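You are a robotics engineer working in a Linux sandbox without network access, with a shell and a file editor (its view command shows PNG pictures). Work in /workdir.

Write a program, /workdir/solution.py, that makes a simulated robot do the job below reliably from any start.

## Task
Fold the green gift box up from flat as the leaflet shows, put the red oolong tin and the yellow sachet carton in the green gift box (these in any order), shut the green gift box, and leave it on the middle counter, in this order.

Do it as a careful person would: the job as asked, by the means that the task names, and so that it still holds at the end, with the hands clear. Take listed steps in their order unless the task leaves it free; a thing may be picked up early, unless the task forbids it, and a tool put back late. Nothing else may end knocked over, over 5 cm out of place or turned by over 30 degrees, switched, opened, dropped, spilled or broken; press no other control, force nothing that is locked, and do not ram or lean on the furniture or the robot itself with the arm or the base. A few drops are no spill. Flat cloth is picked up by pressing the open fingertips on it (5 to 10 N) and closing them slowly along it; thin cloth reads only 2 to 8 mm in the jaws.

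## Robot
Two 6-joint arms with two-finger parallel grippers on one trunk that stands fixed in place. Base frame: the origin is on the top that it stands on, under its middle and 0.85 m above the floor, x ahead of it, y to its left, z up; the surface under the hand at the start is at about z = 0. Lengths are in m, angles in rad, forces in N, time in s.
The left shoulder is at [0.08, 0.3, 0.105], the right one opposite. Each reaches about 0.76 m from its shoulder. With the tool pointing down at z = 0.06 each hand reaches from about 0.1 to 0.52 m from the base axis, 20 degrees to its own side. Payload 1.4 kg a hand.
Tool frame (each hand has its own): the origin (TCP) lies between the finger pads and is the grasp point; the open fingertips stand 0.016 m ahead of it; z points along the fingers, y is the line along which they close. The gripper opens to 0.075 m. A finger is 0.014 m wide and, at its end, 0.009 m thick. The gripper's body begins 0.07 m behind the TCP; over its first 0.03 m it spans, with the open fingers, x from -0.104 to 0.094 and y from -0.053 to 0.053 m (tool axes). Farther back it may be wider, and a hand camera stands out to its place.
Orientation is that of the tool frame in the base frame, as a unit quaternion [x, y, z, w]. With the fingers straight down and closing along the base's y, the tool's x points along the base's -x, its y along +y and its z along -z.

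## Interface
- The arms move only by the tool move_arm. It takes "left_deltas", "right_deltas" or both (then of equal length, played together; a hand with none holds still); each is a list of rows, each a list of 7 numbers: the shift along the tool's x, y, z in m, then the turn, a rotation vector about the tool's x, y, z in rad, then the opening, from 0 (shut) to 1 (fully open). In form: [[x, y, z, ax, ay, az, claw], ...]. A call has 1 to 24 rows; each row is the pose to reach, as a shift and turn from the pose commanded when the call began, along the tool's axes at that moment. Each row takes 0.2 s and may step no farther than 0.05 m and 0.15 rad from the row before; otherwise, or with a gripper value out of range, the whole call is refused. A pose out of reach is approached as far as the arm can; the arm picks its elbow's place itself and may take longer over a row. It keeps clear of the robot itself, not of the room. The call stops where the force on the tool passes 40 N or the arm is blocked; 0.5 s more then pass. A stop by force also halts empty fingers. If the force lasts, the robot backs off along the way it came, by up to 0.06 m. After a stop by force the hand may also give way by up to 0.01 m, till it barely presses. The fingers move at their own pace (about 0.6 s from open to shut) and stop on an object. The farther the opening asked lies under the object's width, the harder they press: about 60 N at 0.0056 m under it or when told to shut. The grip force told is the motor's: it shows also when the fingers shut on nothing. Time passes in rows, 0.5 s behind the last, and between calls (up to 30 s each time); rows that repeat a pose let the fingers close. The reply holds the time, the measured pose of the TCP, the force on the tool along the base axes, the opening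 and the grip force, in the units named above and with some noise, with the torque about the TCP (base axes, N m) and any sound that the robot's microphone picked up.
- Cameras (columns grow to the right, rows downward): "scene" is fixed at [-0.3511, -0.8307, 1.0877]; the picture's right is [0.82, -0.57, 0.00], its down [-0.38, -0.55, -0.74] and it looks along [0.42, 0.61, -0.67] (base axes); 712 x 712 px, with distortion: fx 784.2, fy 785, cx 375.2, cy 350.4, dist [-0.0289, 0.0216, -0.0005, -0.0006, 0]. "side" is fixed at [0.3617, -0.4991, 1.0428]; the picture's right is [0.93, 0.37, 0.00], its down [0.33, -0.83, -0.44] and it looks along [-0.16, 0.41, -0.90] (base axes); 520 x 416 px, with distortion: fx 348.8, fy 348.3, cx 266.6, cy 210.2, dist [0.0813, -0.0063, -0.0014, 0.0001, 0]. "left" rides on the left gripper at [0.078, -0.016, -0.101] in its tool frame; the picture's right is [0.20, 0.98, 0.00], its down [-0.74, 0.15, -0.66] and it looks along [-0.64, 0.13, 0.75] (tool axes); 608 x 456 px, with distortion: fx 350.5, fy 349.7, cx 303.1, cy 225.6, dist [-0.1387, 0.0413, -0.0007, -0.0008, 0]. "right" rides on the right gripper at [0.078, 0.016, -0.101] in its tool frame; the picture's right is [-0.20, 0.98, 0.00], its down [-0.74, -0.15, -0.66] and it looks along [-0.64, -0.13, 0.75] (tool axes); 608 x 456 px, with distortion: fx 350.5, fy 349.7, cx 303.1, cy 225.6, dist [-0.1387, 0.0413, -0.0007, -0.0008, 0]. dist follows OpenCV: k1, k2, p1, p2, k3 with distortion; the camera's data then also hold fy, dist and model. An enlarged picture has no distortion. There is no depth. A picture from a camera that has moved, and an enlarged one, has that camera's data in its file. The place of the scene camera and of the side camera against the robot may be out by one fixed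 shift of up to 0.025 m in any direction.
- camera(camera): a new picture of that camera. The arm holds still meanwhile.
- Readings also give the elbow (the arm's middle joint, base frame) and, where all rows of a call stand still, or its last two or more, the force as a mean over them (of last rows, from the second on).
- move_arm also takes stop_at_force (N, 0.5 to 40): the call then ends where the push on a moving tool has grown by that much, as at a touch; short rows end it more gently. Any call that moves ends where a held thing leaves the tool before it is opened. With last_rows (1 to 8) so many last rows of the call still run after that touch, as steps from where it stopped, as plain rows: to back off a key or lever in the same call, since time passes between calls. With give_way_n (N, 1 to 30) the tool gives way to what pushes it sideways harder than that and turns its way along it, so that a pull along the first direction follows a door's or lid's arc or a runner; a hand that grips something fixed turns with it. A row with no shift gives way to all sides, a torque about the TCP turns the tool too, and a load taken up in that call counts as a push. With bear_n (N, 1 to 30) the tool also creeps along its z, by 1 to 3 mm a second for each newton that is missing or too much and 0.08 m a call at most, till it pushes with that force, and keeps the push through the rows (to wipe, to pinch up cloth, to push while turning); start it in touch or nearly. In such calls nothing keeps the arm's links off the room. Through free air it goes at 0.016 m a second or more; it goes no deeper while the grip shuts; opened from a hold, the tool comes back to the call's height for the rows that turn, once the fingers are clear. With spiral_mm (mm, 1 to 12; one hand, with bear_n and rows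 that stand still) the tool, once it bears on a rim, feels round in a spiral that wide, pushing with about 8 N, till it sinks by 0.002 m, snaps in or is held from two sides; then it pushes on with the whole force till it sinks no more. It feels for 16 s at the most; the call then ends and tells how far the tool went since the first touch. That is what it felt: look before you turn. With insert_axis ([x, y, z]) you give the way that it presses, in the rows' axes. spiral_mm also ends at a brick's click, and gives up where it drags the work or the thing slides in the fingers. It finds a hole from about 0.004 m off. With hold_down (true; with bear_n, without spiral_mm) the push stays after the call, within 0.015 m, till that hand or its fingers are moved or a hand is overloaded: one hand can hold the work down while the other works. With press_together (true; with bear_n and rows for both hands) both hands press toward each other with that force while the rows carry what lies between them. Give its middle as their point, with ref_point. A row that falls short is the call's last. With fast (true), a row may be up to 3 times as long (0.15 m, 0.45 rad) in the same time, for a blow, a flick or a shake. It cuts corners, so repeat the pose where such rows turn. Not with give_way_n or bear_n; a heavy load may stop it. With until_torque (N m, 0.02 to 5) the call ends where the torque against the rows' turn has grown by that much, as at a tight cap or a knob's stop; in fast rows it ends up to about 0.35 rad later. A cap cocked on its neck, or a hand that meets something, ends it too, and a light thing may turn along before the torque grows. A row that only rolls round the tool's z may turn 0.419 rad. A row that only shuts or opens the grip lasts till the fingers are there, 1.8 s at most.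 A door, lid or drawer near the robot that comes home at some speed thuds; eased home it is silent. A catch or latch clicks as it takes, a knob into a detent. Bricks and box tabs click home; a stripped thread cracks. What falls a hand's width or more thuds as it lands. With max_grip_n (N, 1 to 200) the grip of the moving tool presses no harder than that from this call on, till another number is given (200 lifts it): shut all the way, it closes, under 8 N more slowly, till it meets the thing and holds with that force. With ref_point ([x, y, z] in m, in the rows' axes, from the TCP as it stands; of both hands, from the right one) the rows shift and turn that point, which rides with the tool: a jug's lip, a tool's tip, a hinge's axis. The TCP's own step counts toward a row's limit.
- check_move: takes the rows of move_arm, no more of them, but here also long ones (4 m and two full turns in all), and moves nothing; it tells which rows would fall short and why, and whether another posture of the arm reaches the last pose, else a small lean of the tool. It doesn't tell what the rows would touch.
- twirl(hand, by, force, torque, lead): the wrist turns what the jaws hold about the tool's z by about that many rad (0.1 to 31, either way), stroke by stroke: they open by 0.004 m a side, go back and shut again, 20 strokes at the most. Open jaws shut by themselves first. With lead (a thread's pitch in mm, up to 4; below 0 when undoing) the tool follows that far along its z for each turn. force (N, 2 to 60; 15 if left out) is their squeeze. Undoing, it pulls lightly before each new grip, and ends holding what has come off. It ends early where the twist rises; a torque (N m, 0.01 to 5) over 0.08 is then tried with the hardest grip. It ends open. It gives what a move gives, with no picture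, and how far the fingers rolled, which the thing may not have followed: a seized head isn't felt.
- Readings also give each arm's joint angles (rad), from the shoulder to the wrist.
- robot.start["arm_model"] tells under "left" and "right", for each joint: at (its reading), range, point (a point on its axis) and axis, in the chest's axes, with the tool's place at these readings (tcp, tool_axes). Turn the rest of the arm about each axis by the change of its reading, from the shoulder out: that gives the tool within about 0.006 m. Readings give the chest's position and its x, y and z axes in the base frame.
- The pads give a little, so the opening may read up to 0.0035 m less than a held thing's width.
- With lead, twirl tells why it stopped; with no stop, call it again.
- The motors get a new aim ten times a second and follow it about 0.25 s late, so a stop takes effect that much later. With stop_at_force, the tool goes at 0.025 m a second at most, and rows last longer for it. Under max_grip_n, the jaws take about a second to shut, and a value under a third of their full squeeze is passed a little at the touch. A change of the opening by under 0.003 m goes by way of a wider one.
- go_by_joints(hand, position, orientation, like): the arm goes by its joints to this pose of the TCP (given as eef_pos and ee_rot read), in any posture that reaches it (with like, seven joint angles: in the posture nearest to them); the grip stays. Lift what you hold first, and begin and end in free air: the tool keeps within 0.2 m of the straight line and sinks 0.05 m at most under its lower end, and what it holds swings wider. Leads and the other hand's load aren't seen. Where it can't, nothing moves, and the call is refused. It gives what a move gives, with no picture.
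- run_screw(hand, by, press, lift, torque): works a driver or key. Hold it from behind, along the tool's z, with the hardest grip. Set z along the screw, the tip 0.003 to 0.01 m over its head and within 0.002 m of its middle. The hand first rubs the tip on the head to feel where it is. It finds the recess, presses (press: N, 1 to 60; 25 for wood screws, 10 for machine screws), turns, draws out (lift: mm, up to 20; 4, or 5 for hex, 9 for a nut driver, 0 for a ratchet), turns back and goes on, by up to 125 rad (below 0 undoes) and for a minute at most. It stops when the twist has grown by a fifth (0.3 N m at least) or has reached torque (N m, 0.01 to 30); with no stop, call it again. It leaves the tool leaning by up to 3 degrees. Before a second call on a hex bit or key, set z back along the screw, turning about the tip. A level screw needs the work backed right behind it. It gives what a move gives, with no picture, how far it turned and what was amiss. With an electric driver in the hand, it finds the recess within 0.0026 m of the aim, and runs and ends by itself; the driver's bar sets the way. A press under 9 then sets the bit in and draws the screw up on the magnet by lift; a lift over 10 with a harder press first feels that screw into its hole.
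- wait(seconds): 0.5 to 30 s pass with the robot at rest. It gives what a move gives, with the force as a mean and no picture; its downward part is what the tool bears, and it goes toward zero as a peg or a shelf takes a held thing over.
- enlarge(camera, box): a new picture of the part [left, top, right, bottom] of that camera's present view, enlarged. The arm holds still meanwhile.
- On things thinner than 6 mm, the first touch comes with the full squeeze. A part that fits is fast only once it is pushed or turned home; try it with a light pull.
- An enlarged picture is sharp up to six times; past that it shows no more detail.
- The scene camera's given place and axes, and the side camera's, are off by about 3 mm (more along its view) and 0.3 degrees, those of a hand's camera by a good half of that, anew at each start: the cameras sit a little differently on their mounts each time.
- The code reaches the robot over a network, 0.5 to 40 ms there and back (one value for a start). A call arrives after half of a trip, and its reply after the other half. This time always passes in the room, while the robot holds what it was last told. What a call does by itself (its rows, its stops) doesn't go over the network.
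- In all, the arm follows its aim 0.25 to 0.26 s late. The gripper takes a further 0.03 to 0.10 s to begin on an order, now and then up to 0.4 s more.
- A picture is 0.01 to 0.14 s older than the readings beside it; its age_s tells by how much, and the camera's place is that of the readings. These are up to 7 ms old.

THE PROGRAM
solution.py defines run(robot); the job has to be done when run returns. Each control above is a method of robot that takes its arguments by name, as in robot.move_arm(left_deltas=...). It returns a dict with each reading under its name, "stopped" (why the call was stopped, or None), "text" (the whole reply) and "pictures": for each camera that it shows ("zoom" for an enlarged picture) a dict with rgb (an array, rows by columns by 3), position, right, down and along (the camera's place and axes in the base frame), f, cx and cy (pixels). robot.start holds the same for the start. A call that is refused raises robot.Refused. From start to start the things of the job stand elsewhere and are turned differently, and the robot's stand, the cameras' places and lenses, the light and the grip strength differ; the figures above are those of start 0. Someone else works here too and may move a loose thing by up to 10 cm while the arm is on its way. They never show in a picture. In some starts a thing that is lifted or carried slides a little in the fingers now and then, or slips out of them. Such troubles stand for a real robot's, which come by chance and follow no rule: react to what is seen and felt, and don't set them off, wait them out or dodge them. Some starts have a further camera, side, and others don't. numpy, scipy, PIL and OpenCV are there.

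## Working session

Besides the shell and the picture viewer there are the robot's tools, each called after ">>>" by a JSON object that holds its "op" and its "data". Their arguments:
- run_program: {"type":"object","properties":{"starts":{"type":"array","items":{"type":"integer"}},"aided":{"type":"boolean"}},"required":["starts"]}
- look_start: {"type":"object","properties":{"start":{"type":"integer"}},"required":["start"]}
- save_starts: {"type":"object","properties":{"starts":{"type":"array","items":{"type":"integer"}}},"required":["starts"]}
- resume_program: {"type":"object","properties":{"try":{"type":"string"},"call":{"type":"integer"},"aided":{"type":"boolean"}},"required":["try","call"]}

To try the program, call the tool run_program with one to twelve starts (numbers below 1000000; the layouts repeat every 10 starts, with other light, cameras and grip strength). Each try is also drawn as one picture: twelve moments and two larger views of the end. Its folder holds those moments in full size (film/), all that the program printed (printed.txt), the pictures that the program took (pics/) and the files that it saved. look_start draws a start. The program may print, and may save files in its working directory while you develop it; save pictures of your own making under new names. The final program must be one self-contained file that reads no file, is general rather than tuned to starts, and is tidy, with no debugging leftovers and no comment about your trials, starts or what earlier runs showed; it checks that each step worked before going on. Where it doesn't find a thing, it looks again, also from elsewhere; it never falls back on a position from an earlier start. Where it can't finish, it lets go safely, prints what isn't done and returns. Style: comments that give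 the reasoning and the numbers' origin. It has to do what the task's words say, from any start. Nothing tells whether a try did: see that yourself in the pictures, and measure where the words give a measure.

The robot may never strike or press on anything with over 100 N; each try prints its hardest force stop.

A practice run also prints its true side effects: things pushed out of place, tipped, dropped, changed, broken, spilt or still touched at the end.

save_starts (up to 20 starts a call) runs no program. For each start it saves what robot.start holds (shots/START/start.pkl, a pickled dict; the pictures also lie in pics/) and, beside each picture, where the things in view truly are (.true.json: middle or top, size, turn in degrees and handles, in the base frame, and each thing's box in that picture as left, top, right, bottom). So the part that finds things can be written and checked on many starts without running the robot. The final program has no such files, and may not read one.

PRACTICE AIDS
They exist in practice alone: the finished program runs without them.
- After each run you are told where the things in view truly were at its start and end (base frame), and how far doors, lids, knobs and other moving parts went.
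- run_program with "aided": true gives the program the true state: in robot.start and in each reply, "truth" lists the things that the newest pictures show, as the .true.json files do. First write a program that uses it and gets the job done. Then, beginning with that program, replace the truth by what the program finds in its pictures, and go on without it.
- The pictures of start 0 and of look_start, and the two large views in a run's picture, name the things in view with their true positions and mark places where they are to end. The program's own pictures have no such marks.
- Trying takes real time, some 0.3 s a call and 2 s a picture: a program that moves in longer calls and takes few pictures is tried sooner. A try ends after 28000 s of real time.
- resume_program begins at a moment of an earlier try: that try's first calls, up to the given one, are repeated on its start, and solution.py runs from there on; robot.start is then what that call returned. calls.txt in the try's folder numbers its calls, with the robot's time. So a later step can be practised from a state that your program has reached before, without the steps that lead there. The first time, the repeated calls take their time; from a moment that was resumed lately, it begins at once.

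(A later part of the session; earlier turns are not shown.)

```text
truly, parts that move: green gift box left lid wing turns from 90 (shut) to 0 (open) degrees: 0 at the start, -0.4 to 165.5 on the way, 93.3 at the end; green gift box tuck flap turns from 90 (shut) to 0 (open) degrees: -0 at the start, -0 to 114.1 on the way, 88.2 at the end; green gift box left back ear turns from 90 (shut) to 0 (open) degrees: 0 at the start, -26.9 to 144.2 on the way, 89.5 at the end; green gift box lid turns from 90 (shut) to 0 (open) degrees: -0 at the start, -1.8 to 91.4 on the way, 91.4 at the end; green gift box back wall turns from 90 (shut) to 0 (open) degrees: -0 at the start, -0 to 147.7 on the way, 91.3 at the end; green gift box left inner wall turns from 90 (shut) to 0 (open) degrees: -0 at the start, -6.9 to 110.7 on the way, 93.1 at the end; green gift box left wall top turns from 90 (shut) to 0 (open) degrees: -0 at the start, -0.1 to 99.4 on the way, 86.2 at the end; green gift box left outer wall turns from 90 (shut) to 0 (open) degrees: -0 at the start, -0.8 to 90.4 on the way, 89.6 at the end
26 steps; last fold_w-1@600 shut_lid@617 None@652 missing 0 cpu 110 MB 232

start 113: the program ran to its end; ended at 1140 s after 729 calls; force stops 2, the hardest at 40 N; side effects: none; picture: runs/086_start113/film.png
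truly, at the start (base frame, m): green gift box middle [0.133, 0.041, 0.002], turned -84.0 degrees; red oolong tin middle [0.328, 0.323, 0.009], turned -174.0 degrees; green gift box inside top [0.137, 0.041, 0.003], turned -84.0 degrees; yellow sachet carton middle [0.315, -0.208, 0.009], turned -25.0 degrees; middle counter top [0.23, 0.02, 0.0], turned -90.0 degrees; gift box leaflet middle [0.498, 0.119, 0.133], turned -90.0 degrees; green gift box left lid wing middle [0.284, 0.152, 0.002], turned to 0.0 degrees (shut 90.0, open 0.0); green gift box tuck flap middle [0.371, 0.067, 0.002], turned to -0.0 degrees (shut 90.0, open 0.0); green gift box left back ear middle [0.202, 0.152, 0.002], turned to 0.0 degrees (shut 90.0, open 0.0); green gift box lid middle [0.294, 0.059, 0.002], turned to -0.0 degrees (shut 90.0, open 0.0); green gift box right lid wing middle [0.305, -0.035, 0.002], turned to 0.0 degrees (shut 90.0, open 0.0); green gift box right inner wall middle [0.153, -0.139, 0.002], turned to -0.0 degrees (shut 90.0, open 0.0); green gift box left inner wall middle [0.113, 0.221, 0.002], turned to -0.0 degrees (shut 90.0, open 0.0); green gift box right back ear middle [0.224, -0.052, 0.002], turned to 0.0 degrees (shut 90.0, open 0.0); green gift box left wall top middle [0.117, 0.188, 0.002], turned to -0.0 degrees (shut 90.0, open 0.0); green gift box back wall middle [0.215, 0.05, 0.002], turned to -0.0 degrees (shut 90.0, open 0.0)
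truly, at the end (base frame, m): green gift box middle [0.25, -0.021, 0.002], turned -107.0 degrees; red oolong tin middle [0.258, -0.025, 0.029], turned 72.0 degrees; yellow sachet carton middle [0.259, -0.02, 0.012], turned 74.0 degrees; middle counter top [0.23, 0.02, 0.0], turned -90.0 degrees; green gift box right back ear middle [0.254, -0.106, 0.03], turned to 89.5 degrees (shut 90.0, open 0.0); green gift box left wall top middle [0.272, 0.056, 0.063], turned to 84.3 degrees (shut 90.0, open 0.0); green gift box right wall top middle [0.227, -0.098, 0.063], turned to 90.1 degrees (shut 90.0, open 0.0); green gift box left front ear middle [0.244, 0.064, 0.031], turned to 89.4 degrees (shut 90.0, open 0.0); gift box leaflet middle [0.498, 0.119, 0.133], turned -90.0 degrees; green gift box left outer wall middle [0.273, 0.059, 0.032], turned to 89.6 degrees (shut 90.0, open 0.0); green gift box right outer wall middle [0.226, -0.101, 0.032], turned to 89.5 degrees (shut 90.0, open 0.0); green gift box left inner wall middle [0.271, 0.052, 0.034], turned to 95.0 degrees (shut 90.0, open 0.0); green gift box right inner wall middle [0.228, -0.094, 0.033], turned to 89.3 degrees (shut 90.0, open 0.0); green gift box right lid wing middle [0.231, -0.087, 0.038], turned to 98.7 degrees (shut 90.0, open 0.0); green gift box left back ear middle [0.3, 0.048, 0.03], turned to 89.5 degrees (shut 90.0, open 0.0); green gift box left lid wing middle [0.271, 0.046, 0.038], turned to 96.3 degrees (shut 90.0, open 0.0)
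truly, parts that move: green gift box left lid wing turns from 90 (shut) to 0 (open) degrees: 0 at the start, -0.4 to 167.4 on the way, 96.3 at the end; green gift box tuck flap turns from 90 (shut) to 0 (open) degrees: -0 at the start, -0 to 110.2 on the way, 88.2 at the end; green gift box left back ear turns from 90 (shut) to 0 (open) degrees: 0 at the start, -17.8 to 146 on the way, 89.5 at the end; green gift box lid turns from 90 (shut) to 0 (open) degrees: -0 at the start, -1.8 to 91.4 on the way, 91.4 at the end; green gift box right lid wing turns from 90 (shut) to 0 (open) degrees: 0 at the start, -3.4 to 168.9 on the way, 98.7 at the end; green gift box right inner wall turns from 90 (shut) to 0 (open) degrees: -0 at the start, -8.4 to 109.2 on the way, 89.3 at the end; green gift box left inner wall turns from 90 (shut) to 0 (open) degrees: -0 at the start, -7 to 110.3 on the way, 95 at the end; green gift box right back ear turns from 90 (shut) to 0 (open) degrees: 0 at the start, -17.8 to 137.8 on the way, 89.5 at the end
lift_front: stopped in row 2 (right hand): the force on the tool passed its limit at 40 N (the readings are from after the stop); the commanded pose is now the measured one
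lift_front: stopped in row 8 (right hand): the force on the tool passed its limit at 40 N (the readings are from after the stop); the commanded pose is now the measured one
30 steps; last fold_w-1@675 shut_lid@694 None@728 missing 0 cpu 120 MB 238

start 114: the program ran to its end; ended at 1170 s after 752 calls; force stops 0; side effects: none; picture: runs/086_start114/film.png
truly, at the start (base frame, m): green gift box middle [0.108, 0.108, 0.002], turned -92.0 degrees; red oolong tin middle [0.233, 0.341, 0.009], turned 123.0 degrees; green gift box inside top [0.112, 0.108, 0.003], turned -92.0 degrees; yellow sachet carton middle [0.248, -0.098, 0.009], turned -125.0 degrees; middle counter top [0.23, 0.02, 0.0], turned -90.0 degrees; gift box leaflet middle [0.502, 0.128, 0.133], turned -90.0 degrees; green gift box left lid wing middle [0.273, 0.197, 0.002], turned to 0.0 degrees (shut 90.0, open 0.0); green gift box tuck flap middle [0.347, 0.101, 0.002], turned to -0.0 degrees (shut 90.0, open 0.0); green gift box left back ear middle [0.191, 0.208, 0.002], turned to 0.0 degrees (shut 90.0, open 0.0); green gift box lid middle [0.27, 0.103, 0.002], turned to -0.0 degrees (shut 90.0, open 0.0); green gift box back wall middle [0.19, 0.105, 0.002], turned to -0.0 degrees (shut 90.0, open 0.0); green gift box left inner wall middle [0.113, 0.289, 0.002], turned to -0.0 degrees (shut 90.0, open 0.0); green gift box left wall top middle [0.112, 0.256, 0.002], turned to -0.0 degrees (shut 90.0, open 0.0); green gift box left outer wall middle [0.111, 0.222, 0.002], turned to -0.0 degrees (shut 90.0, open 0.0); green gift box right lid wing middle [0.267, 0.009, 0.002], turned to 0.0 degrees (shut 90.0, open 0.0); green gift box right back ear middle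 [0.185, 0.003, 0.002], turned to 0.0 degrees (shut 90.0, open 0.0)
truly, at the end (base frame, m): green gift box middle [0.354, -0.048, 0.002], turned -90.0 degrees; red oolong tin middle [0.359, -0.053, 0.029], turned 91.0 degrees; green gift box inside top [0.358, -0.048, 0.003], turned -90.0 degrees; yellow sachet carton middle [0.36, -0.04, 0.012], turned -89.0 degrees; middle counter top [0.23, 0.02, 0.0], turned -90.0 degrees; green gift box right wall top middle [0.354, -0.128, 0.063], turned to 83.3 degrees (shut 90.0, open 0.0); green gift box right outer wall middle [0.354, -0.131, 0.032], turned to 89.6 degrees (shut 90.0, open 0.0); green gift box right lid wing middle [0.351, -0.116, 0.074], turned to 98.6 degrees (shut 90.0, open 0.0); green gift box right back ear middle [0.383, -0.128, 0.03], turned to 89.5 degrees (shut 90.0, open 0.0); green gift box right inner wall middle [0.354, -0.124, 0.034], turned to 95.9 degrees (shut 90.0, open 0.0); gift box leaflet middle [0.504, 0.128, 0.133], turned -90.0 degrees; green gift box lid middle [0.364, -0.048, 0.092], turned to 53.2 degrees (shut 90.0, open 0.0); green gift box tuck flap middle [0.299, -0.048, 0.109], turned to 59.4 degrees (shut 90.0, open 0.0); green gift box back wall middle [0.405, -0.048, 0.032], turned to 91.3 degrees (shut 90.0, open 0.0); green gift box front wall middle [0.304, -0.048, 0.032], turned to 91.3 degrees (shut 90.0, open 0.0); green gift box left wall top middle [0.354, 0.032, 0.063], turned to 83.3 degrees (shut 90.0, open 0.0)
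truly, parts that move: green gift box left lid wing turns from 90 (shut) to 0 (open) degrees: 0 at the start, -0.5 to 166.8 on the way, 94.2 at the end; green gift box tuck flap turns from 90 (shut) to 0 (open) degrees: -0 at the start, -0 to 107 on the way, 59.4 at the end; green gift box left back ear turns from 90 (shut) to 0 (open) degrees: 0 at the start, -24.2 to 144.8 on the way, 89.4 at the end; green gift box lid turns from 90 (shut) to 0 (open) degrees: -0 at the start, -1.9 to 86.9 on the way, 53.2 at the end; green gift box back wall turns from 90 (shut) to 0 (open) degrees: -0 at the start, -0.1 to 146.7 on the way, 91.3 at the end; green gift box left inner wall turns from 90 (shut) to 0 (open) degrees: -0 at the start, -10.4 to 109.5 on the way, 96 at the end; green gift box left wall top turns from 90 (shut) to 0 (open) degrees: -0 at the start, -0 to 98.3 on the way, 83.3 at the end; green gift box left outer wall turns from 90 (shut) to 0 (open) degrees: -0 at the start, -0.8 to 90 on the way, 89.6 at the end
Giving up: no way on from shut_lid
30 steps; last shut_lid@697 shut_lid@724 shut_lid@746 missing 1 cpu 122 MB 231

start 115: the program ran to its end; ended at 1178 s after 766 calls; force stops 3, the hardest at 40 N; side effects: none; picture: runs/086_start115/film.png
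truly, at the start (base frame, m): green gift box middle [0.139, 0.029, 0.002], turned -93.0 degrees; red oolong tin middle [0.27, 0.369, 0.009], turned 16.0 degrees; green gift box inside top [0.143, 0.029, 0.003], turned -93.0 degrees; yellow sachet carton middle [0.25, -0.222, 0.009], turned -67.0 degrees; middle counter top [0.23, 0.02, 0.0], turned -90.0 degrees; gift box leaflet middle [0.502, 0.092, 0.133], turned -90.0 degrees; green gift box left lid wing middle [0.307, 0.114, 0.002], turned to 0.0 degrees (shut 90.0, open 0.0); green gift box left back ear middle [0.225, 0.127, 0.002], turned to 0.0 degrees (shut 90.0, open 0.0); green gift box right lid wing middle [0.296, -0.074, 0.002], turned to 0.0 degrees (shut 90.0, open 0.0); green gift box left inner wall middle [0.149, 0.21, 0.002], turned to -0.0 degrees (shut 90.0, open 0.0); green gift box left wall top middle [0.147, 0.177, 0.002], turned to -0.0 degrees (shut 90.0, open 0.0); green gift box tuck flap middle [0.377, 0.016, 0.002], turned to -0.0 degrees (shut 90.0, open 0.0); green gift box right back ear middle [0.213, -0.078, 0.002], turned to 0.0 degrees (shut 90.0, open 0.0); green gift box lid middle [0.301, 0.02, 0.002], turned to -0.0 degrees (shut 90.0, open 0.0); green gift box left outer wall middle [0.145, 0.143, 0.002], turned to -0.0 degrees (shut 90.0, open 0.0); green gift box right inner wall middle [0.128, -0.151, 0.002], turned to -0.0 degrees (shut 90.0, open 0.0)
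truly, at the end (base frame, m): green gift box middle [0.254, -0.022, 0.002], turned -108.0 degrees; red oolong tin middle [0.264, -0.024, 0.029], turned -107.0 degrees; yellow sachet carton middle [0.265, -0.018, 0.012], turned 74.0 degrees; middle counter top [0.23, 0.02, 0.0], turned -90.0 degrees; green gift box right back ear middle [0.257, -0.107, 0.03], turned to 89.5 degrees (shut 90.0, open 0.0); green gift box right wall top middle [0.23, -0.098, 0.063], turned to 84.3 degrees (shut 90.0, open 0.0); green gift box left wall top middle [0.278, 0.055, 0.063], turned to 81.5 degrees (shut 90.0, open 0.0); green gift box right outer wall middle [0.229, -0.101, 0.032], turned to 89.6 degrees (shut 90.0, open 0.0); green gift box left front ear middle [0.25, 0.064, 0.031], turned to 89.4 degrees (shut 90.0, open 0.0); green gift box left outer wall middle [0.279, 0.058, 0.032], turned to 89.6 degrees (shut 90.0, open 0.0); green gift box right inner wall middle [0.231, -0.095, 0.034], turned to 95.0 degrees (shut 90.0, open 0.0); green gift box right lid wing middle [0.234, -0.089, 0.038], turned to 94.3 degrees (shut 90.0, open 0.0); green gift box left inner wall middle [0.277, 0.051, 0.034], turned to 97.7 degrees (shut 90.0, open 0.0); green gift box left back ear middle [0.305, 0.046, 0.03], turned to 89.5 degrees (shut 90.0, open 0.0); green gift box left lid wing middle [0.277, 0.045, 0.038], turned to 93.7 degrees (shut 90.0, open 0.0); gift box leaflet middle [0.502, 0.092, 0.133], turned -90.0 degrees
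truly, parts that move: green gift box left lid wing turns from 90 (shut) to 0 (open) degrees: 0 at the start, -1.1 to 167 on the way, 93.7 at the end; green gift box left back ear turns from 90 (shut) to 0 (open) degrees: 0 at the start, -27.8 to 144 on the way, 89.5 at the end; green gift box right lid wing turns from 90 (shut) to 0 (open) degrees: 0 at the start, -1.4 to 168.1 on the way, 94.3 at the end; green gift box left inner wall turns from 90 (shut) to 0 (open) degrees: -0 at the start, -7 to 111.1 on the way, 97.7 at the end; green gift box left wall top turns from 90 (shut) to 0 (open) degrees: -0 at the start, -0 to 98.2 on the way, 81.5 at the end; green gift box tuck flap turns from 90 (shut) to 0 (open) degrees: -0 at the start, -0 to 112.7 on the way, 88.2 at the end; green gift box right back ear turns from 90 (shut) to 0 (open) degrees: 0 at the start, -27.8 to 140.8 on the way, 89.5 at the end; green gift box lid turns from 90 (shut) to 0 (open) degrees: -0 at the start, -1.5 to 91.4 on the way, 91.4 at the end
lift_front: stopped in row 7 (right hand): the force on the tool passed its limit at 40 N (the readings are from after the stop); the commanded pose is now the measured one
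lift_front: stopped in row 7 (right hand): the force on the tool passed its limit at 40 N (the readings are from after the stop); the commanded pose is now the measured one
lift_front: stopped in row 7 (right hand): the force on the tool passed its limit at 40 N (the readings are from after the stop); the commanded pose is now the measured one
33 steps; last fold_w-1@719 shut_lid@738 None@765 missing 0 cpu 120 MB 232

start 116: the program ran to its end; ended at 1153 s after 727 calls; force stops 2, the hardest at 52 N; side effects: gift box lid is still touched; gift box flap is still touched; picture: runs/086_start116/film.png
truly, at the start (base frame, m): green gift box middle [0.122, 0.132, 0.002], turned -77.0 degrees; red oolong tin middle [0.328, 0.458, 0.009], turned 105.0 degrees; green gift box inside top [0.126, 0.133, 0.003], turned -77.0 degrees; yellow sachet carton middle [0.387, -0.088, 0.009], turned 106.0 degrees; middle counter top [0.23, 0.12, 0.0], turned -90.0 degrees; green gift box left inner wall middle [0.082, 0.309, 0.002], turned to -0.0 degrees (shut 90.0, open 0.0); green gift box left lid wing middle [0.259, 0.26, 0.002], turned to 0.0 degrees (shut 90.0, open 0.0); green gift box left wall top middle [0.089, 0.277, 0.002], turned to -0.0 degrees (shut 90.0, open 0.0); green gift box left back ear middle [0.178, 0.25, 0.002], turned to 0.0 degrees (shut 90.0, open 0.0); green gift box left outer wall middle [0.097, 0.244, 0.002], turned to -0.0 degrees (shut 90.0, open 0.0); white cutlery holder middle [0.444, -0.588, 0.317], turned -88.0 degrees; green gift box right inner wall middle [0.162, -0.044, 0.002], turned to -0.0 degrees (shut 90.0, open 0.0); green gift box left front ear middle [0.021, 0.215, 0.002], turned to -0.0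 degrees (shut 90.0, open 0.0); folded tissue middle [0.117, -0.522, 0.001]; green gift box lid middle [0.28, 0.168, 0.002], turned to -0.0 degrees (shut 90.0, open 0.0); green gift box tuck flap middle [0.355, 0.185, 0.002], turned to -0.0 degrees (shut 90.0, open 0.0)
truly, at the end (base frame, m): green gift box middle [0.289, -0.033, 0.03], turned -109.0 degrees; red oolong tin middle [0.255, -0.028, 0.039], turned 71.0 degrees; green gift box inside top [0.291, -0.034, 0.033], turned -109.0 degrees; yellow sachet carton middle [0.291, -0.033, 0.043], turned -109.0 degrees; middle counter top [0.23, 0.12, 0.0], turned -90.0 degrees; green gift box lid middle [0.257, -0.022, 0.081], turned to 88.2 degrees (shut 90.0, open 0.0); green gift box front wall middle [0.233, -0.013, 0.026], turned to 89.4 degrees (shut 90.0, open 0.0); green gift box tuck flap middle [0.193, 0.001, 0.046], turned to -17.0 degrees (shut 90.0, open 0.0); green gift box right lid wing middle [0.246, -0.091, 0.062], turned to 97.7 degrees (shut 90.0, open 0.0); green gift box right wall top middle [0.23, -0.097, 0.081], turned to 80.8 degrees (shut 90.0, open 0.0); green gift box back wall middle [0.313, -0.041, 0.083], turned to 91.3 degrees (shut 90.0, open 0.0); green gift box right inner wall middle [0.247, -0.099, 0.057], turned to 98.4 degrees (shut 90.0, open 0.0); green gift box left lid wing middle [0.291, 0.039, 0.062], turned to 98.4 degrees (shut 90.0, open 0.0); green gift box left wall top middle [0.284, 0.054, 0.081], turned to 87.6 degrees (shut 90.0, open 0.0); green gift box right outer wall middle [0.245, -0.106, 0.055], turned to 89.6 degrees (shut 90.0, open 0.0); green gift box right front ear middle [0.224, -0.095, 0.038], turned to 89.4 degrees (shut 90.0, open 0.0)
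truly, parts that move: green gift box left inner wall turns from 90 (shut) to 0 (open) degrees: -0 at the start, -8.8 to 110.8 on the way, 91.7 at the end; green gift box left lid wing turns from 90 (shut) to 0 (open) degrees: 0 at the start, -0.6 to 168.5 on the way, 98.4 at the end; green gift box left wall top turns from 90 (shut) to 0 (open) degrees: -0 at the start, -0 to 99.1 on the way, 87.6 at the end; green gift box left back ear turns from 90 (shut) to 0 (open) degrees: 0 at the start, -27.8 to 138 on the way, 89.4 at the end; green gift box left outer wall turns from 90 (shut) to 0 (open) degrees: -0 at the start, -0 to 90.3 on the way, 89.5 at the end; green gift box right inner wall turns from 90 (shut) to 0 (open) degrees: -0 at the start, -8.6 to 109.8 on the way, 98.4 at the end; green gift box left front ear turns from 90 (shut) to 0 (open) degrees: -0 at the start, -12 to 136.8 on the way, 89.4 at the end; green gift box lid turns from 90 (shut) to 0 (open) degrees: -0 at the start, -1.6 to 88.3 on the way, 88.2 at the end
roll_side -1: the box is not as it was
shut_lid: the box is not as it was
shut_lid: stopped in row 6 (right hand): the force on the tool passed its limit at 48 N (the readings are from after the stop); the commanded pose is now the measured one
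shut_lid: stopped in row 7 (right hand): the force on the tool passed its limit at 52 N (the readings are from after the stop); the commanded pose is now the measured one
halt too many troubles
33 steps; last ! shut_lid@716 ! missing 1 cpu 116 MB 230

start 117: the program ran to its end; ended at 1149 s after 723 calls; force stops 3, the hardest at 47 N; side effects: gift box lid is still touched; gift box flap is still touched; picture: runs/086_start117/film.png
truly, at the start (base frame, m): green gift box middle [0.096, 0.127, 0.002], turned -88.0 degrees; red oolong tin middle [0.297, 0.433, 0.009], turned -178.0 degrees; green gift box inside top [0.1, 0.127, 0.003], turned -88.0 degrees; yellow sachet carton middle [0.194, -0.14, 0.009], turned -164.0 degrees; middle counter top [0.23, 0.12, 0.0], turned -90.0 degrees; green gift box left inner wall middle [0.089, 0.308, 0.002], turned to -0.0 degrees (shut 90.0, open 0.0); green gift box left wall top middle [0.09, 0.275, 0.002], turned to -0.0 degrees (shut 90.0, open 0.0); green gift box left back ear middle [0.172, 0.233, 0.002], turned to 0.0 degrees (shut 90.0, open 0.0); green gift box left lid wing middle [0.255, 0.228, 0.002], turned to 0.0 degrees (shut 90.0, open 0.0); green gift box left outer wall middle [0.091, 0.241, 0.002], turned to -0.0 degrees (shut 90.0, open 0.0); green gift box left front ear middle [0.011, 0.226, 0.002], turned to -0.0 degrees (shut 90.0, open 0.0); folded tissue middle [0.117, -0.522, 0.001]; green gift box right lid wing middle [0.263, 0.04, 0.002], turned to 0.0 degrees (shut 90.0, open 0.0); green gift box right inner wall middle [0.104, -0.054, 0.002], turned to -0.0 degrees (shut 90.0, open 0.0); green gift box right back ear middle [0.181, 0.028, 0.002], turned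 to 0.0 degrees (shut 90.0, open 0.0); green gift box back wall middle [0.178, 0.131, 0.002], turned to -0.0 degrees (shut 90.0, open 0.0)
truly, at the end (base frame, m): green gift box middle [0.26, -0.032, 0.03], turned -113.0 degrees; red oolong tin middle [0.226, -0.022, 0.039], turned 67.0 degrees; green gift box inside top [0.263, -0.033, 0.033], turned -113.0 degrees; yellow sachet carton middle [0.261, -0.027, 0.041], turned -112.0 degrees; middle counter top [0.23, 0.12, 0.0], turned -90.0 degrees; green gift box lid middle [0.229, -0.018, 0.081], turned to 88.2 degrees (shut 90.0, open 0.0); green gift box front wall middle [0.205, -0.008, 0.026], turned to 89.0 degrees (shut 90.0, open 0.0); green gift box tuck flap middle [0.167, 0.008, 0.047], turned to -18.0 degrees (shut 90.0, open 0.0); green gift box back wall middle [0.283, -0.041, 0.084], turned to 91.3 degrees (shut 90.0, open 0.0); green gift box right lid wing middle [0.213, -0.087, 0.062], turned to 96.6 degrees (shut 90.0, open 0.0); green gift box right wall top middle [0.198, -0.092, 0.081], turned to 81.9 degrees (shut 90.0, open 0.0); green gift box left lid wing middle [0.267, 0.04, 0.063], turned to 99.0 degrees (shut 90.0, open 0.0); green gift box right inner wall middle [0.214, -0.095, 0.057], turned to 97.3 degrees (shut 90.0, open 0.0); green gift box left wall top middle [0.26, 0.056, 0.081], turned to 83.8 degrees (shut 90.0, open 0.0); green gift box right outer wall middle [0.212, -0.102, 0.055], turned to 89.6 degrees (shut 90.0, open 0.0); green gift box left inner wall middle [0.273, 0.046, 0.056], turned to 95.5 degrees (shut 90.0, open 0.0)
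truly, parts that move: green gift box left inner wall turns from 90 (shut) to 0 (open) degrees: -0 at the start, -6.9 to 110.4 on the way, 95.5 at the end; green gift box left wall top turns from 90 (shut) to 0 (open) degrees: -0 at the start, -0 to 97.9 on the way, 83.8 at the end; green gift box left back ear turns from 90 (shut) to 0 (open) degrees: 0 at the start, -24.7 to 139.7 on the way, 89.5 at the end; green gift box left lid wing turns from 90 (shut) to 0 (open) degrees: 0 at the start, -0.5 to 169.3 on the way, 99 at the end; green gift box left outer wall turns from 90 (shut) to 0 (open) degrees: -0 at the start, -0.2 to 90.4 on the way, 89.6 at the end; green gift box left front ear turns from 90 (shut) to 0 (open) degrees: -0 at the start, -9.7 to 136.2 on the way, 89.4 at the end; green gift box right lid wing turns from 90 (shut) to 0 (open) degrees: 0 at the start, -1.5 to 166.7 on the way, 96.6 at the end; green gift box right inner wall turns from 90 (shut) to 0 (open) degrees: -0 at the start, -8.3 to 109.7 on the way, 97.3 at the end
lift_front: stopped in row 7 (right hand): the force on the tool passed its limit at 40 N (the readings are from after the stop); the commanded pose is now the measured one
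lift_front: stopped in row 7 (right hand): the force on the tool passed its limit at 40 N (the readings are from after the stop); the commanded pose is now the measured one
shut_lid: the box is not as it was
shut_lid: stopped in row 7 (right hand): the force on the tool passed its limit at 47 N (the readings are from after the stop); the commanded pose is now the measured one
halt too many troubles
32 steps; last ! shut_lid@712 ! missing 1 cpu 118 MB 232

start 118: the program ran to its end; ended at 291 s after 170 calls; force stops 0; side effects: gift box lid is still touched; picture: runs/086_start118/film.png
truly, at the start (base frame, m): green gift box middle [0.064, 0.15, 0.002], turned -80.0 degrees; red oolong tin middle [0.26, 0.398, 0.009], turned 19.0 degrees; green gift box inside top [0.068, 0.15, 0.003], turned -80.0 degrees; yellow sachet carton middle [0.242, -0.176, 0.009], turned 88.0 degrees; middle counter top [0.18, 0.07, 0.0], turned -90.0 degrees; green gift box left lid wing middle [0.208, 0.27, 0.002], turned to 0.0 degrees (shut 90.0, open 0.0); green gift box tuck flap middle [0.3, 0.19, 0.002], turned to -0.0 degrees (shut 90.0, open 0.0); green gift box lid middle [0.224, 0.177, 0.002], turned to -0.0 degrees (shut 90.0, open 0.0); green gift box left back ear middle [0.126, 0.264, 0.002], turned to 0.0 degrees (shut 90.0, open 0.0); gift box leaflet middle [0.451, 0.119, 0.133], turned -91.0 degrees; green gift box back wall middle [0.145, 0.163, 0.002], turned to -0.0 degrees (shut 90.0, open 0.0); green gift box right lid wing middle [0.24, 0.084, 0.002], turned to 0.0 degrees (shut 90.0, open 0.0); green gift box left outer wall middle [0.045, 0.262, 0.002], turned to -0.0 degrees (shut 90.0, open 0.0); green gift box left wall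 top middle [0.039, 0.295, 0.002], turned to -0.0 degrees (shut 90.0, open 0.0); green gift box left inner wall middle [0.034, 0.328, 0.002], turned to -0.0 degrees (shut 90.0, open 0.0); green gift box right back ear middle [0.161, 0.062, 0.002], turned to 0.0 degrees (shut 90.0, open 0.0)
truly, at the end (base frame, m): green gift box middle [0.021, 0.026, 0.002], turned -74.0 degrees; red oolong tin middle [0.26, 0.398, 0.009], turned 19.0 degrees; green gift box inside top [0.025, 0.027, 0.003], turned -74.0 degrees; yellow sachet carton middle [0.262, -0.403, 0.009], turned -1.0 degrees; middle counter top [0.18, 0.07, 0.0], turned -90.0 degrees; green gift box lid middle [0.177, 0.071, 0.002], turned to 0.0 degrees (shut 90.0, open 0.0); green gift box right lid wing middle [0.204, -0.019, 0.002], turned to 0.1 degrees (shut 90.0, open 0.0); green gift box tuck flap middle [0.25, 0.093, 0.002], turned to 0.1 degrees (shut 90.0, open 0.0); green gift box back wall middle [0.1, 0.049, 0.002], turned to -0.0 degrees (shut 90.0, open 0.0); green gift box right back ear middle [0.127, -0.05, 0.002], turned to 0.1 degrees (shut 90.0, open 0.0); green gift box left lid wing middle [0.15, 0.162, 0.002], turned to 0.1 degrees (shut 90.0, open 0.0); green gift box left back ear middle [0.069, 0.147, 0.002], turned to 0.0 degrees (shut 90.0, open 0.0); gift box leaflet middle [0.419, -0.015, 0.133], turned -80.0 degrees; green gift box right outer wall middle [0.053, -0.084, 0.002], turned to 0.0 degrees (shut 90.0, open 0.0); green gift box right wall top middle [0.063, -0.116, 0.002], turned to 0.0 degrees (shut 90.0, open 0.0); green gift box right inner wall middle [0.072, -0.148, 0.002], turned to 0.0 degrees (shut 90.0, open 0.0)
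truly, parts that move: green gift box left lid wing turns from 90 (shut) to 0 (open) degrees: 0 at the start, 0 to 0.1 on the way, 0.1 at the end; green gift box tuck flap turns from 90 (shut) to 0 (open) degrees: -0 at the start, -0.4 to 0.1 on the way, 0.1 at the end; green gift box lid turns from 90 (shut) to 0 (open) degrees: -0 at the start, -0 to 0.1 on the way, 0 at the end; green gift box left back ear turns from 90 (shut) to 0 (open) degrees: 0 at the start, 0 to 0 on the way, 0 at the end; green gift box back wall turns from 90 (shut) to 0 (open) degrees: -0 at the start, -0 to -0 on the way, -0 at the end; green gift box right lid wing turns from 90 (shut) to 0 (open) degrees: 0 at the start, 0 to 0.1 on the way, 0.1 at the end; green gift box left outer wall turns from 90 (shut) to 0 (open) degrees: -0 at the start, -0 to -0 on the way, 0 at the end; green gift box left wall top turns from 90 (shut) to 0 (open) degrees: -0 at the start, -0 to -0 on the way, 0 at the end
set_aside carton: stopped in row 16 (right hand): the held thing left the tool; the commanded pose is now the measured one
lift_tuck: right hand out of reach, approached as far as the arm can: row 2 (row 2: the arm would meet the robot's body; short by 0.017 m and 0.087 rad)
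lift_tuck: right hand out of reach, approached as far as the arm can: row 3 (row 3: the arm would meet the robot's body; short by 0.023 m and 0.105 rad)
lift_tuck: right hand out of reach, approached as far as the arm can: row 3 (row 3: the arm would meet the robot's body; short by 0.021 m and 0.087 rad)
halt too many troubles
11 steps; last ! lift_tuck@161 ! missing 4 cpu 43 MB 235

start 119: the program ran to its end; ended at 639 s after 407 calls; force stops 0; side effects: none; picture: runs/086_start119/film.png
truly, at the start (base frame, m): green gift box middle [0.133, 0.069, 0.002], turned -102.0 degrees; red oolong tin middle [0.289, 0.321, 0.009], turned 114.0 degrees; green gift box inside top [0.137, 0.068, 0.003], turned -102.0 degrees; yellow sachet carton middle [0.372, -0.156, 0.009], turned 23.0 degrees; middle counter top [0.23, 0.02, 0.0], turned -90.0 degrees; gift box leaflet middle [0.504, 0.117, 0.133], turned -90.0 degrees; green gift box left lid wing middle [0.311, 0.128, 0.002], turned to 0.0 degrees (shut 90.0, open 0.0); green gift box left back ear middle [0.233, 0.153, 0.002], turned to 0.0 degrees (shut 90.0, open 0.0); green gift box left inner wall middle [0.17, 0.246, 0.002], turned to -0.0 degrees (shut 90.0, open 0.0); green gift box left wall top middle [0.163, 0.213, 0.002], turned to -0.0 degrees (shut 90.0, open 0.0); green gift box left outer wall middle [0.156, 0.18, 0.002], turned to -0.0 degrees (shut 90.0, open 0.0); green gift box right lid wing middle [0.273, -0.057, 0.002], turned to 0.0 degrees (shut 90.0, open 0.0); green gift box tuck flap middle [0.367, 0.02, 0.002], turned to -0.0 degrees (shut 90.0, open 0.0); green gift box lid middle [0.292, 0.035, 0.002], turned to -0.0 degrees (shut 90.0, open 0.0);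 green gift box back wall middle [0.213, 0.052, 0.002], turned to -0.0 degrees (shut 90.0, open 0.0); green gift box right back ear middle [0.191, -0.048, 0.002], turned to 0.0 degrees (shut 90.0, open 0.0)
truly, at the end (base frame, m): green gift box middle [0.235, -0.037, 0.002], turned -90.0 degrees; red oolong tin middle [0.252, 0.402, 0.009], turned -179.0 degrees; green gift box inside top [0.239, -0.036, 0.003], turned -90.0 degrees; yellow sachet carton middle [0.248, -0.399, 0.009], turned 0.0 degrees; middle counter top [0.23, 0.02, 0.0], turned -90.0 degrees; green gift box right inner wall middle [0.236, -0.217, 0.004], turned to 0.6 degrees (shut 90.0, open 0.0); green gift box right lid wing middle [0.307, -0.13, 0.111], turned to 0.3 degrees (shut 90.0, open 0.0); green gift box right back ear middle [0.293, -0.139, 0.03], turned to -0.8 degrees (shut 90.0, open 0.0); green gift box right wall top middle [0.236, -0.184, 0.002], turned to 0.8 degrees (shut 90.0, open 0.0); green gift box left inner wall middle [0.234, 0.104, 0.078], turned to 1.3 degrees (shut 90.0, open 0.0); green gift box right outer wall middle [0.236, -0.151, 0.002], turned to 0.8 degrees (shut 90.0, open 0.0); green gift box left wall top middle [0.234, 0.092, 0.048], turned to 22.3 degrees (shut 90.0, open 0.0); green gift box right front ear middle [0.179, -0.139, 0.03], turned to -4.3 degrees (shut 90.0, open 0.0); green gift box left lid wing middle [0.306, 0.058, 0.111], turned to 1.5 degrees (shut 90.0, open 0.0); green gift box left outer wall middle [0.234, 0.069, 0.023], turned to 44.6 degrees (shut 90.0, open 0.0); green gift box left back ear middle [0.27, 0.046, 0.034], turned to 84.4 degrees (shut 90.0, open 0.0)
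truly, parts that move: green gift box left lid wing turns from 90 (shut) to 0 (open) degrees: 0 at the start, 0 to 7.5 on the way, 1.5 at the end; green gift box left back ear turns from 90 (shut) to 0 (open) degrees: 0 at the start, -2.2 to 144.9 on the way, 84.4 at the end; green gift box left inner wall turns from 90 (shut) to 0 (open) degrees: -0 at the start, -6.9 to 14.9 on the way, 1.3 at the end; green gift box left wall top turns from 90 (shut) to 0 (open) degrees: -0 at the start, -0 to 73.7 on the way, 22.3 at the end; green gift box left outer wall turns from 90 (shut) to 0 (open) degrees: -0 at the start, -0.2 to 87 on the way, 44.6 at the end; green gift box right lid wing turns from 90 (shut) to 0 (open) degrees: 0 at the start, -5.3 to 2.6 on the way, 0.3 at the end; green gift box tuck flap turns from 90 (shut) to 0 (open) degrees: -0 at the start, -0 to 91.3 on the way, 50.6 at the end; green gift box lid turns from 90 (shut) to 0 (open) degrees: -0 at the start, -0.2 to 11.2 on the way, 1.4 at the end
Giving up: no way on from set_back_upright 1
20 steps; last set_B_upright1@377 set_B_upright1@389 set_B_upright1@401 missing 4 cpu 76 MB 229
```

```bash
cd /workdir; cat dev/lg.sh; for s in 114 116 117; do echo "=== $s"; grep -n "======" runs/086_start$s/log.txt | tail -8; done
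```

```text
#!/bin/bash
# lg.sh RUN_START from to [width]
awk -v a=$2 -v b=$3 '$1>=a && $1<=b' /workdir/runs/$1*/log.txt | grep -v "wait<checkpoint" | sed -E 's/(\| )?head pan, tilt: \[[^]]*\]//; s/ +/ /g; s/\[ /[/g; s/ cpu[0-9.]+$//; s/ move / /; s/UPDATE/U/; s/travel<way_is_free<face/face/' | cut -c1-${4:-200}
=== 114
450: 573  908.0 ====== fold_wing -1 cpu 95
473: 602  958.0 ====== shut_lid cpu 98
495: 631 1001.1 ====== shut_lid cpu 102
511: 653 1031.8 ====== shut_lid cpu 105
525: 671 1058.0 ====== shut_lid cpu 108
543: 697 1095.2 ====== shut_lid cpu 113
562: 724 1130.7 ====== shut_lid cpu 117
578: 746 1159.7 ====== shut_lid cpu 121
=== 116
427: 537  856.4 ====== pack tin cpu 91
447: 565  894.6 ====== fold_wing 1 cpu 96
468: 592  937.5 ====== fold_wing -1 cpu 99
491: 621  983.5 ====== fold_wing -1 cpu 102
505: 638 1010.5 ====== shut_lid cpu 103
525: 663 1052.5 ====== shut_lid cpu 106
545: 687 1089.3 ====== shut_lid cpu 111
570: 716 1135.9 ====== shut_lid cpu 115
=== 117
422: 522  851.9 ====== roll_side -1 cpu 90
443: 550  893.5 ====== pack carton cpu 94
464: 579  928.9 ====== pack tin cpu 98
483: 606  961.8 ====== fold_wing 1 cpu 103
504: 633 1004.9 ====== fold_wing -1 cpu 106
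527: 662 1053.7 ====== shut_lid cpu 108
548: 688 1096.5 ====== shut_lid cpu 112
568: 712 1133.7 ====== shut_lid cpu 117
```

```bash
cd /workdir; sed -n 256,375p src/f_job.py
```

```text
                 'front': [(0, 325, 35, 205), (45, 320, 35, 220), (90, 310, 35, 225), (120, 300, 35, 232), (150, 290, 35, 235)]}[wall]
        start, point = self.world.angles[ear], ((HALF_DEPTH + 11) * (1 if wall == 'back' else -1), side * (EAR_FOOT + 40))

        def push(angle, force=0):
            angles = {'back': 87, 'front': 88, ear: angle}
            return way(against(angles, ear, point, aimed(*blend(angle, table), side)), force=force * inward(angles, ear))

        behind = pose(3 * Z - 6 * push(start, 1.5)[2]) @ push(start)[0]
        self.approach(hand, behind, [0, 10 * side, 18], 0)
        self.follow(hand, behind, step=6)
        self.follow(hand, *[push(angle, 1.5) for angle in np.linspace(start, 136, 13)], step=10)
        self.wait(SETTLE)
        self.follow(hand, *[push(angle) for angle in np.linspace(136, 78, 6)], pose([0, 40 * side, 30]) @ push(78)[0], step=12)
        self.inspect(hand, {ear: (-20, 84, 120)})

    @staticmethod
    def astride_side(side, point, tilt, forward, opening):
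        """Jaws that open across a side wall, with the edge of the outer pad at a point."""
        return at(point, turn(X, -side * tilt) @ aimed(0, forward, 180), [0, side * opening / 2, 16])

    def raise_side(self, side):
        """Sets the inner wall upright with one finger, pinches it, and bends the outer wall's foot by it."""
        hand, k = HAND_AT[side], LETTER[side]
        self.hold_front(HAND_AT[-side], self.side_place(side))
        angles = self.world.angles

        def end(top):
            return apply(fold({'outer' + k: angles['outer' + k] * (90 - top) / 70, 'top' + k: top})['inner' + k], [-22, side * INNER_END, 0])

        start = angles['top' + k] + angles['inner' + k]
        below = np.clip(end(start)[2] - 2.5, 0, 13)

        def touch(top, off=0, force=0):
            point = end(top) + [0, side * off, -below]
            opening = np.clip(abs(point[1]) - 132, 18, OPEN)    # the inner finger stays over the outer wall
            return way(self.astride_side(side, point, 3, np.interp(top, [35, 88], [0, 20]), opening), opening, -side * force * Y)

        def held(outer):
            level = turn(X, -side * 8 * outer / 90)
            crease = apply(fold({'outer' + k: outer})['outer' + k], [-8, side * OUTER_END, CARD / 2])
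            return at(crease + 38 * level[:, 2], level @ aimed(0, 20, 180))

        T, opening, _ = touch(start, 7)
        self.approach(hand, T, 22 * Z, opening)
        self.follow(hand, T, step=6)
        self.follow(hand, touch(start), touch(start, force=4), step=3)
        self.follow(hand, *[touch(top, force=np.interp(top, [25, 60, 88], [4, 2.5, 1])) for top in np.linspace(start, 88, 9)[1:]], step=5)
        self.follow(hand, way(held(0), 15, NIL), way(opening=0), step=6, rest=3)
        if self.width(hand) > .7:
            self.follow(hand, *[way(held(outer), force=1.5 * inward({'outer' + k: outer}, 'outer' + k))
                                for outer in np.linspace(0, 90, 9)[1:]], step=7, rest=2)
            self.wait(SETTLE)
            self.follow(hand, *[way(held(outer), force=NIL) for outer in (80, 68, 55)])
        T = inv(self.box()) @ self.arms[hand].meant
        self.follow(hand, way(opening=8), way(up(8) @ T, 45), way(pose([0, 5 * side, 45]) @ T, 52))
        self.inspect(hand, {'outer' + k: (-3, 47, 75), 'top' + k: (-3, 24, 80), 'inner' + k: (-5, 1, 60)})

    def set_back_upright(self, side):
        """A wall that leans out lifts its ear's corner into the way of the wall that is rolled over it."""
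        hand, wing, angles = HAND_AT[side], 'wing' + LETTER[side], self.world.angles
        self.hold_front(HAND_AT[-side], self.side_place(side))

        def push(back):
            return against({**angles, 'back': back}, wing, (165, 98 * side), aimed(284, 46, 115, side))

        behind = pose([8, 0, 0]) @ push(angles['back'])
        self.approach(hand, behind, [6, 25 * side, 15], 0)
        self.follow(hand, behind, push(angles['back']), push(95), step=5, rest=3)
        self.follow(hand, push(78), pose([8, 50 * side, 30]) @ push(78))
        self.inspect(hand, {'back': (60, 88, 100)})

    def roll_side(self, side):
        """One finger sweeps the inner wall up and over the ears; then the jaws, astride the wall, squeeze it home."""
        hand, k = HAND_AT[side], LETTER[side]
        self.hold_front(HAND_AT[-side], self.side_place(side))
        chain = ['outer' + k, 'top' + k, 'inner' + k]
        start = [self.world.angles[name] for name in chain]

        def sweep(angles, tilt, forward, u, opening, force):
            angles, R = dict(zip(chain, angles)), turn(X, -side * tilt) @ aimed(0, forward, 180)
            T = against(angles, chain[2], (u, side * (TOP_END + 26)), R, opening, [0, -side * (opening / 2 + 4), 16])
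            return way(T, opening, force * inward(angles, chain[2]))

        def astride(tilt, opening, depth, outer=90):
            point = apply(fold({chain[0]: outer})[chain[0]], [-1, side * (OUTER_END - depth), 0])
            return way(self.astride_side(side, point, tilt, 33, opening), opening, NIL)

        clicks = self.clicks
        if sum(start) < 150:
            first = sweep(start, 36, 20, -5, 44, 1.5)
            self.approach(hand, pose([0, 7 * side, 0]) @ first[0], [0, 12 * side, 8], 44)
            self.follow(hand, pose([0, 7 * side, 0]) @ first[0], first,
                        *[sweep(np.maximum(angles, start), *rest) for angles, *rest in (
                            ((70, 45, 5), 36, 30, 0, 44, 1.5), ((90, 55, 8), 36, 35, 3, 44, 1.5),
                            ((90, 75, 10), 34, 36, 3, 42, 2.5), ((90, 92, 12), 30, 36, 2, 40, 3))], step=7)
        else:    # rolled over already: the outer finger sets the wall upright before the other one comes down
            behind = pose([0, 6 * side, 0]) @ astride(45, 58, 13, start[0])[0]
            self.approach(hand, behind, [0, 12 * side, 14], 58)
            self.follow(hand, behind, *[astride(45, 58, 13, outer) for outer in np.linspace(start[0], 90, 3)], astride(30, 46, 20), step=6)
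        if self.world.locked:    # the finished side now holds the walls, and the hands would be too close
            self.release()
            self.park(HAND_AT[-side])
        self.follow(hand, astride(20, 36, 22), astride(8, 32, 32), step=6)
        # The tab must scrape over the floor. Only jaws that reach well down the wall overcome that friction.
        for depth in (44, 49, 49):
            self.follow(hand, astride(0, 28, depth), step=6, rest=1)
            self.follow(hand, way(astride(0, 12, depth)[0], 0), step=6, rest=5)
            if self.width(hand) < 11.5:    # a finished wall is 9.7 mm thick
                break
        # That has pushed the wall's top up. Pressing down while the grip is eased drops the tab into its slot.
        T = self.arms[hand].meant = self.tool(hand)
        self.move(hand, way(T, 0, -18 * Z), rest=1)
        self.move(hand, way(up(-1) @ T, 7), way(up(-3) @ T, 8), way(up(-5) @ T, 9), step=1, rest=2)
        T = astride(0, 9.7, 46)[0]
        self.follow(hand, way(T, 24, NIL), step=35, rest=2)
        self.follow(hand, way(up(10) @ T, 56), up(70) @ T, step=14)
        self.inspect(hand, {chain[0]: (25, 89, 96), chain[2]: (0, 96, 105), chain[1]: (15, 83, 95)})
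        outer, top, inner = (self.world.angles[name] for name in chain)
        if outer > 82 and outer + top + inner > 250:
            self.world.locked.update({chain[0]: 90, chain[1]: 83, chain[2]: 96, 'front ear' + k: 89, 'back ear' + k: 89})
```

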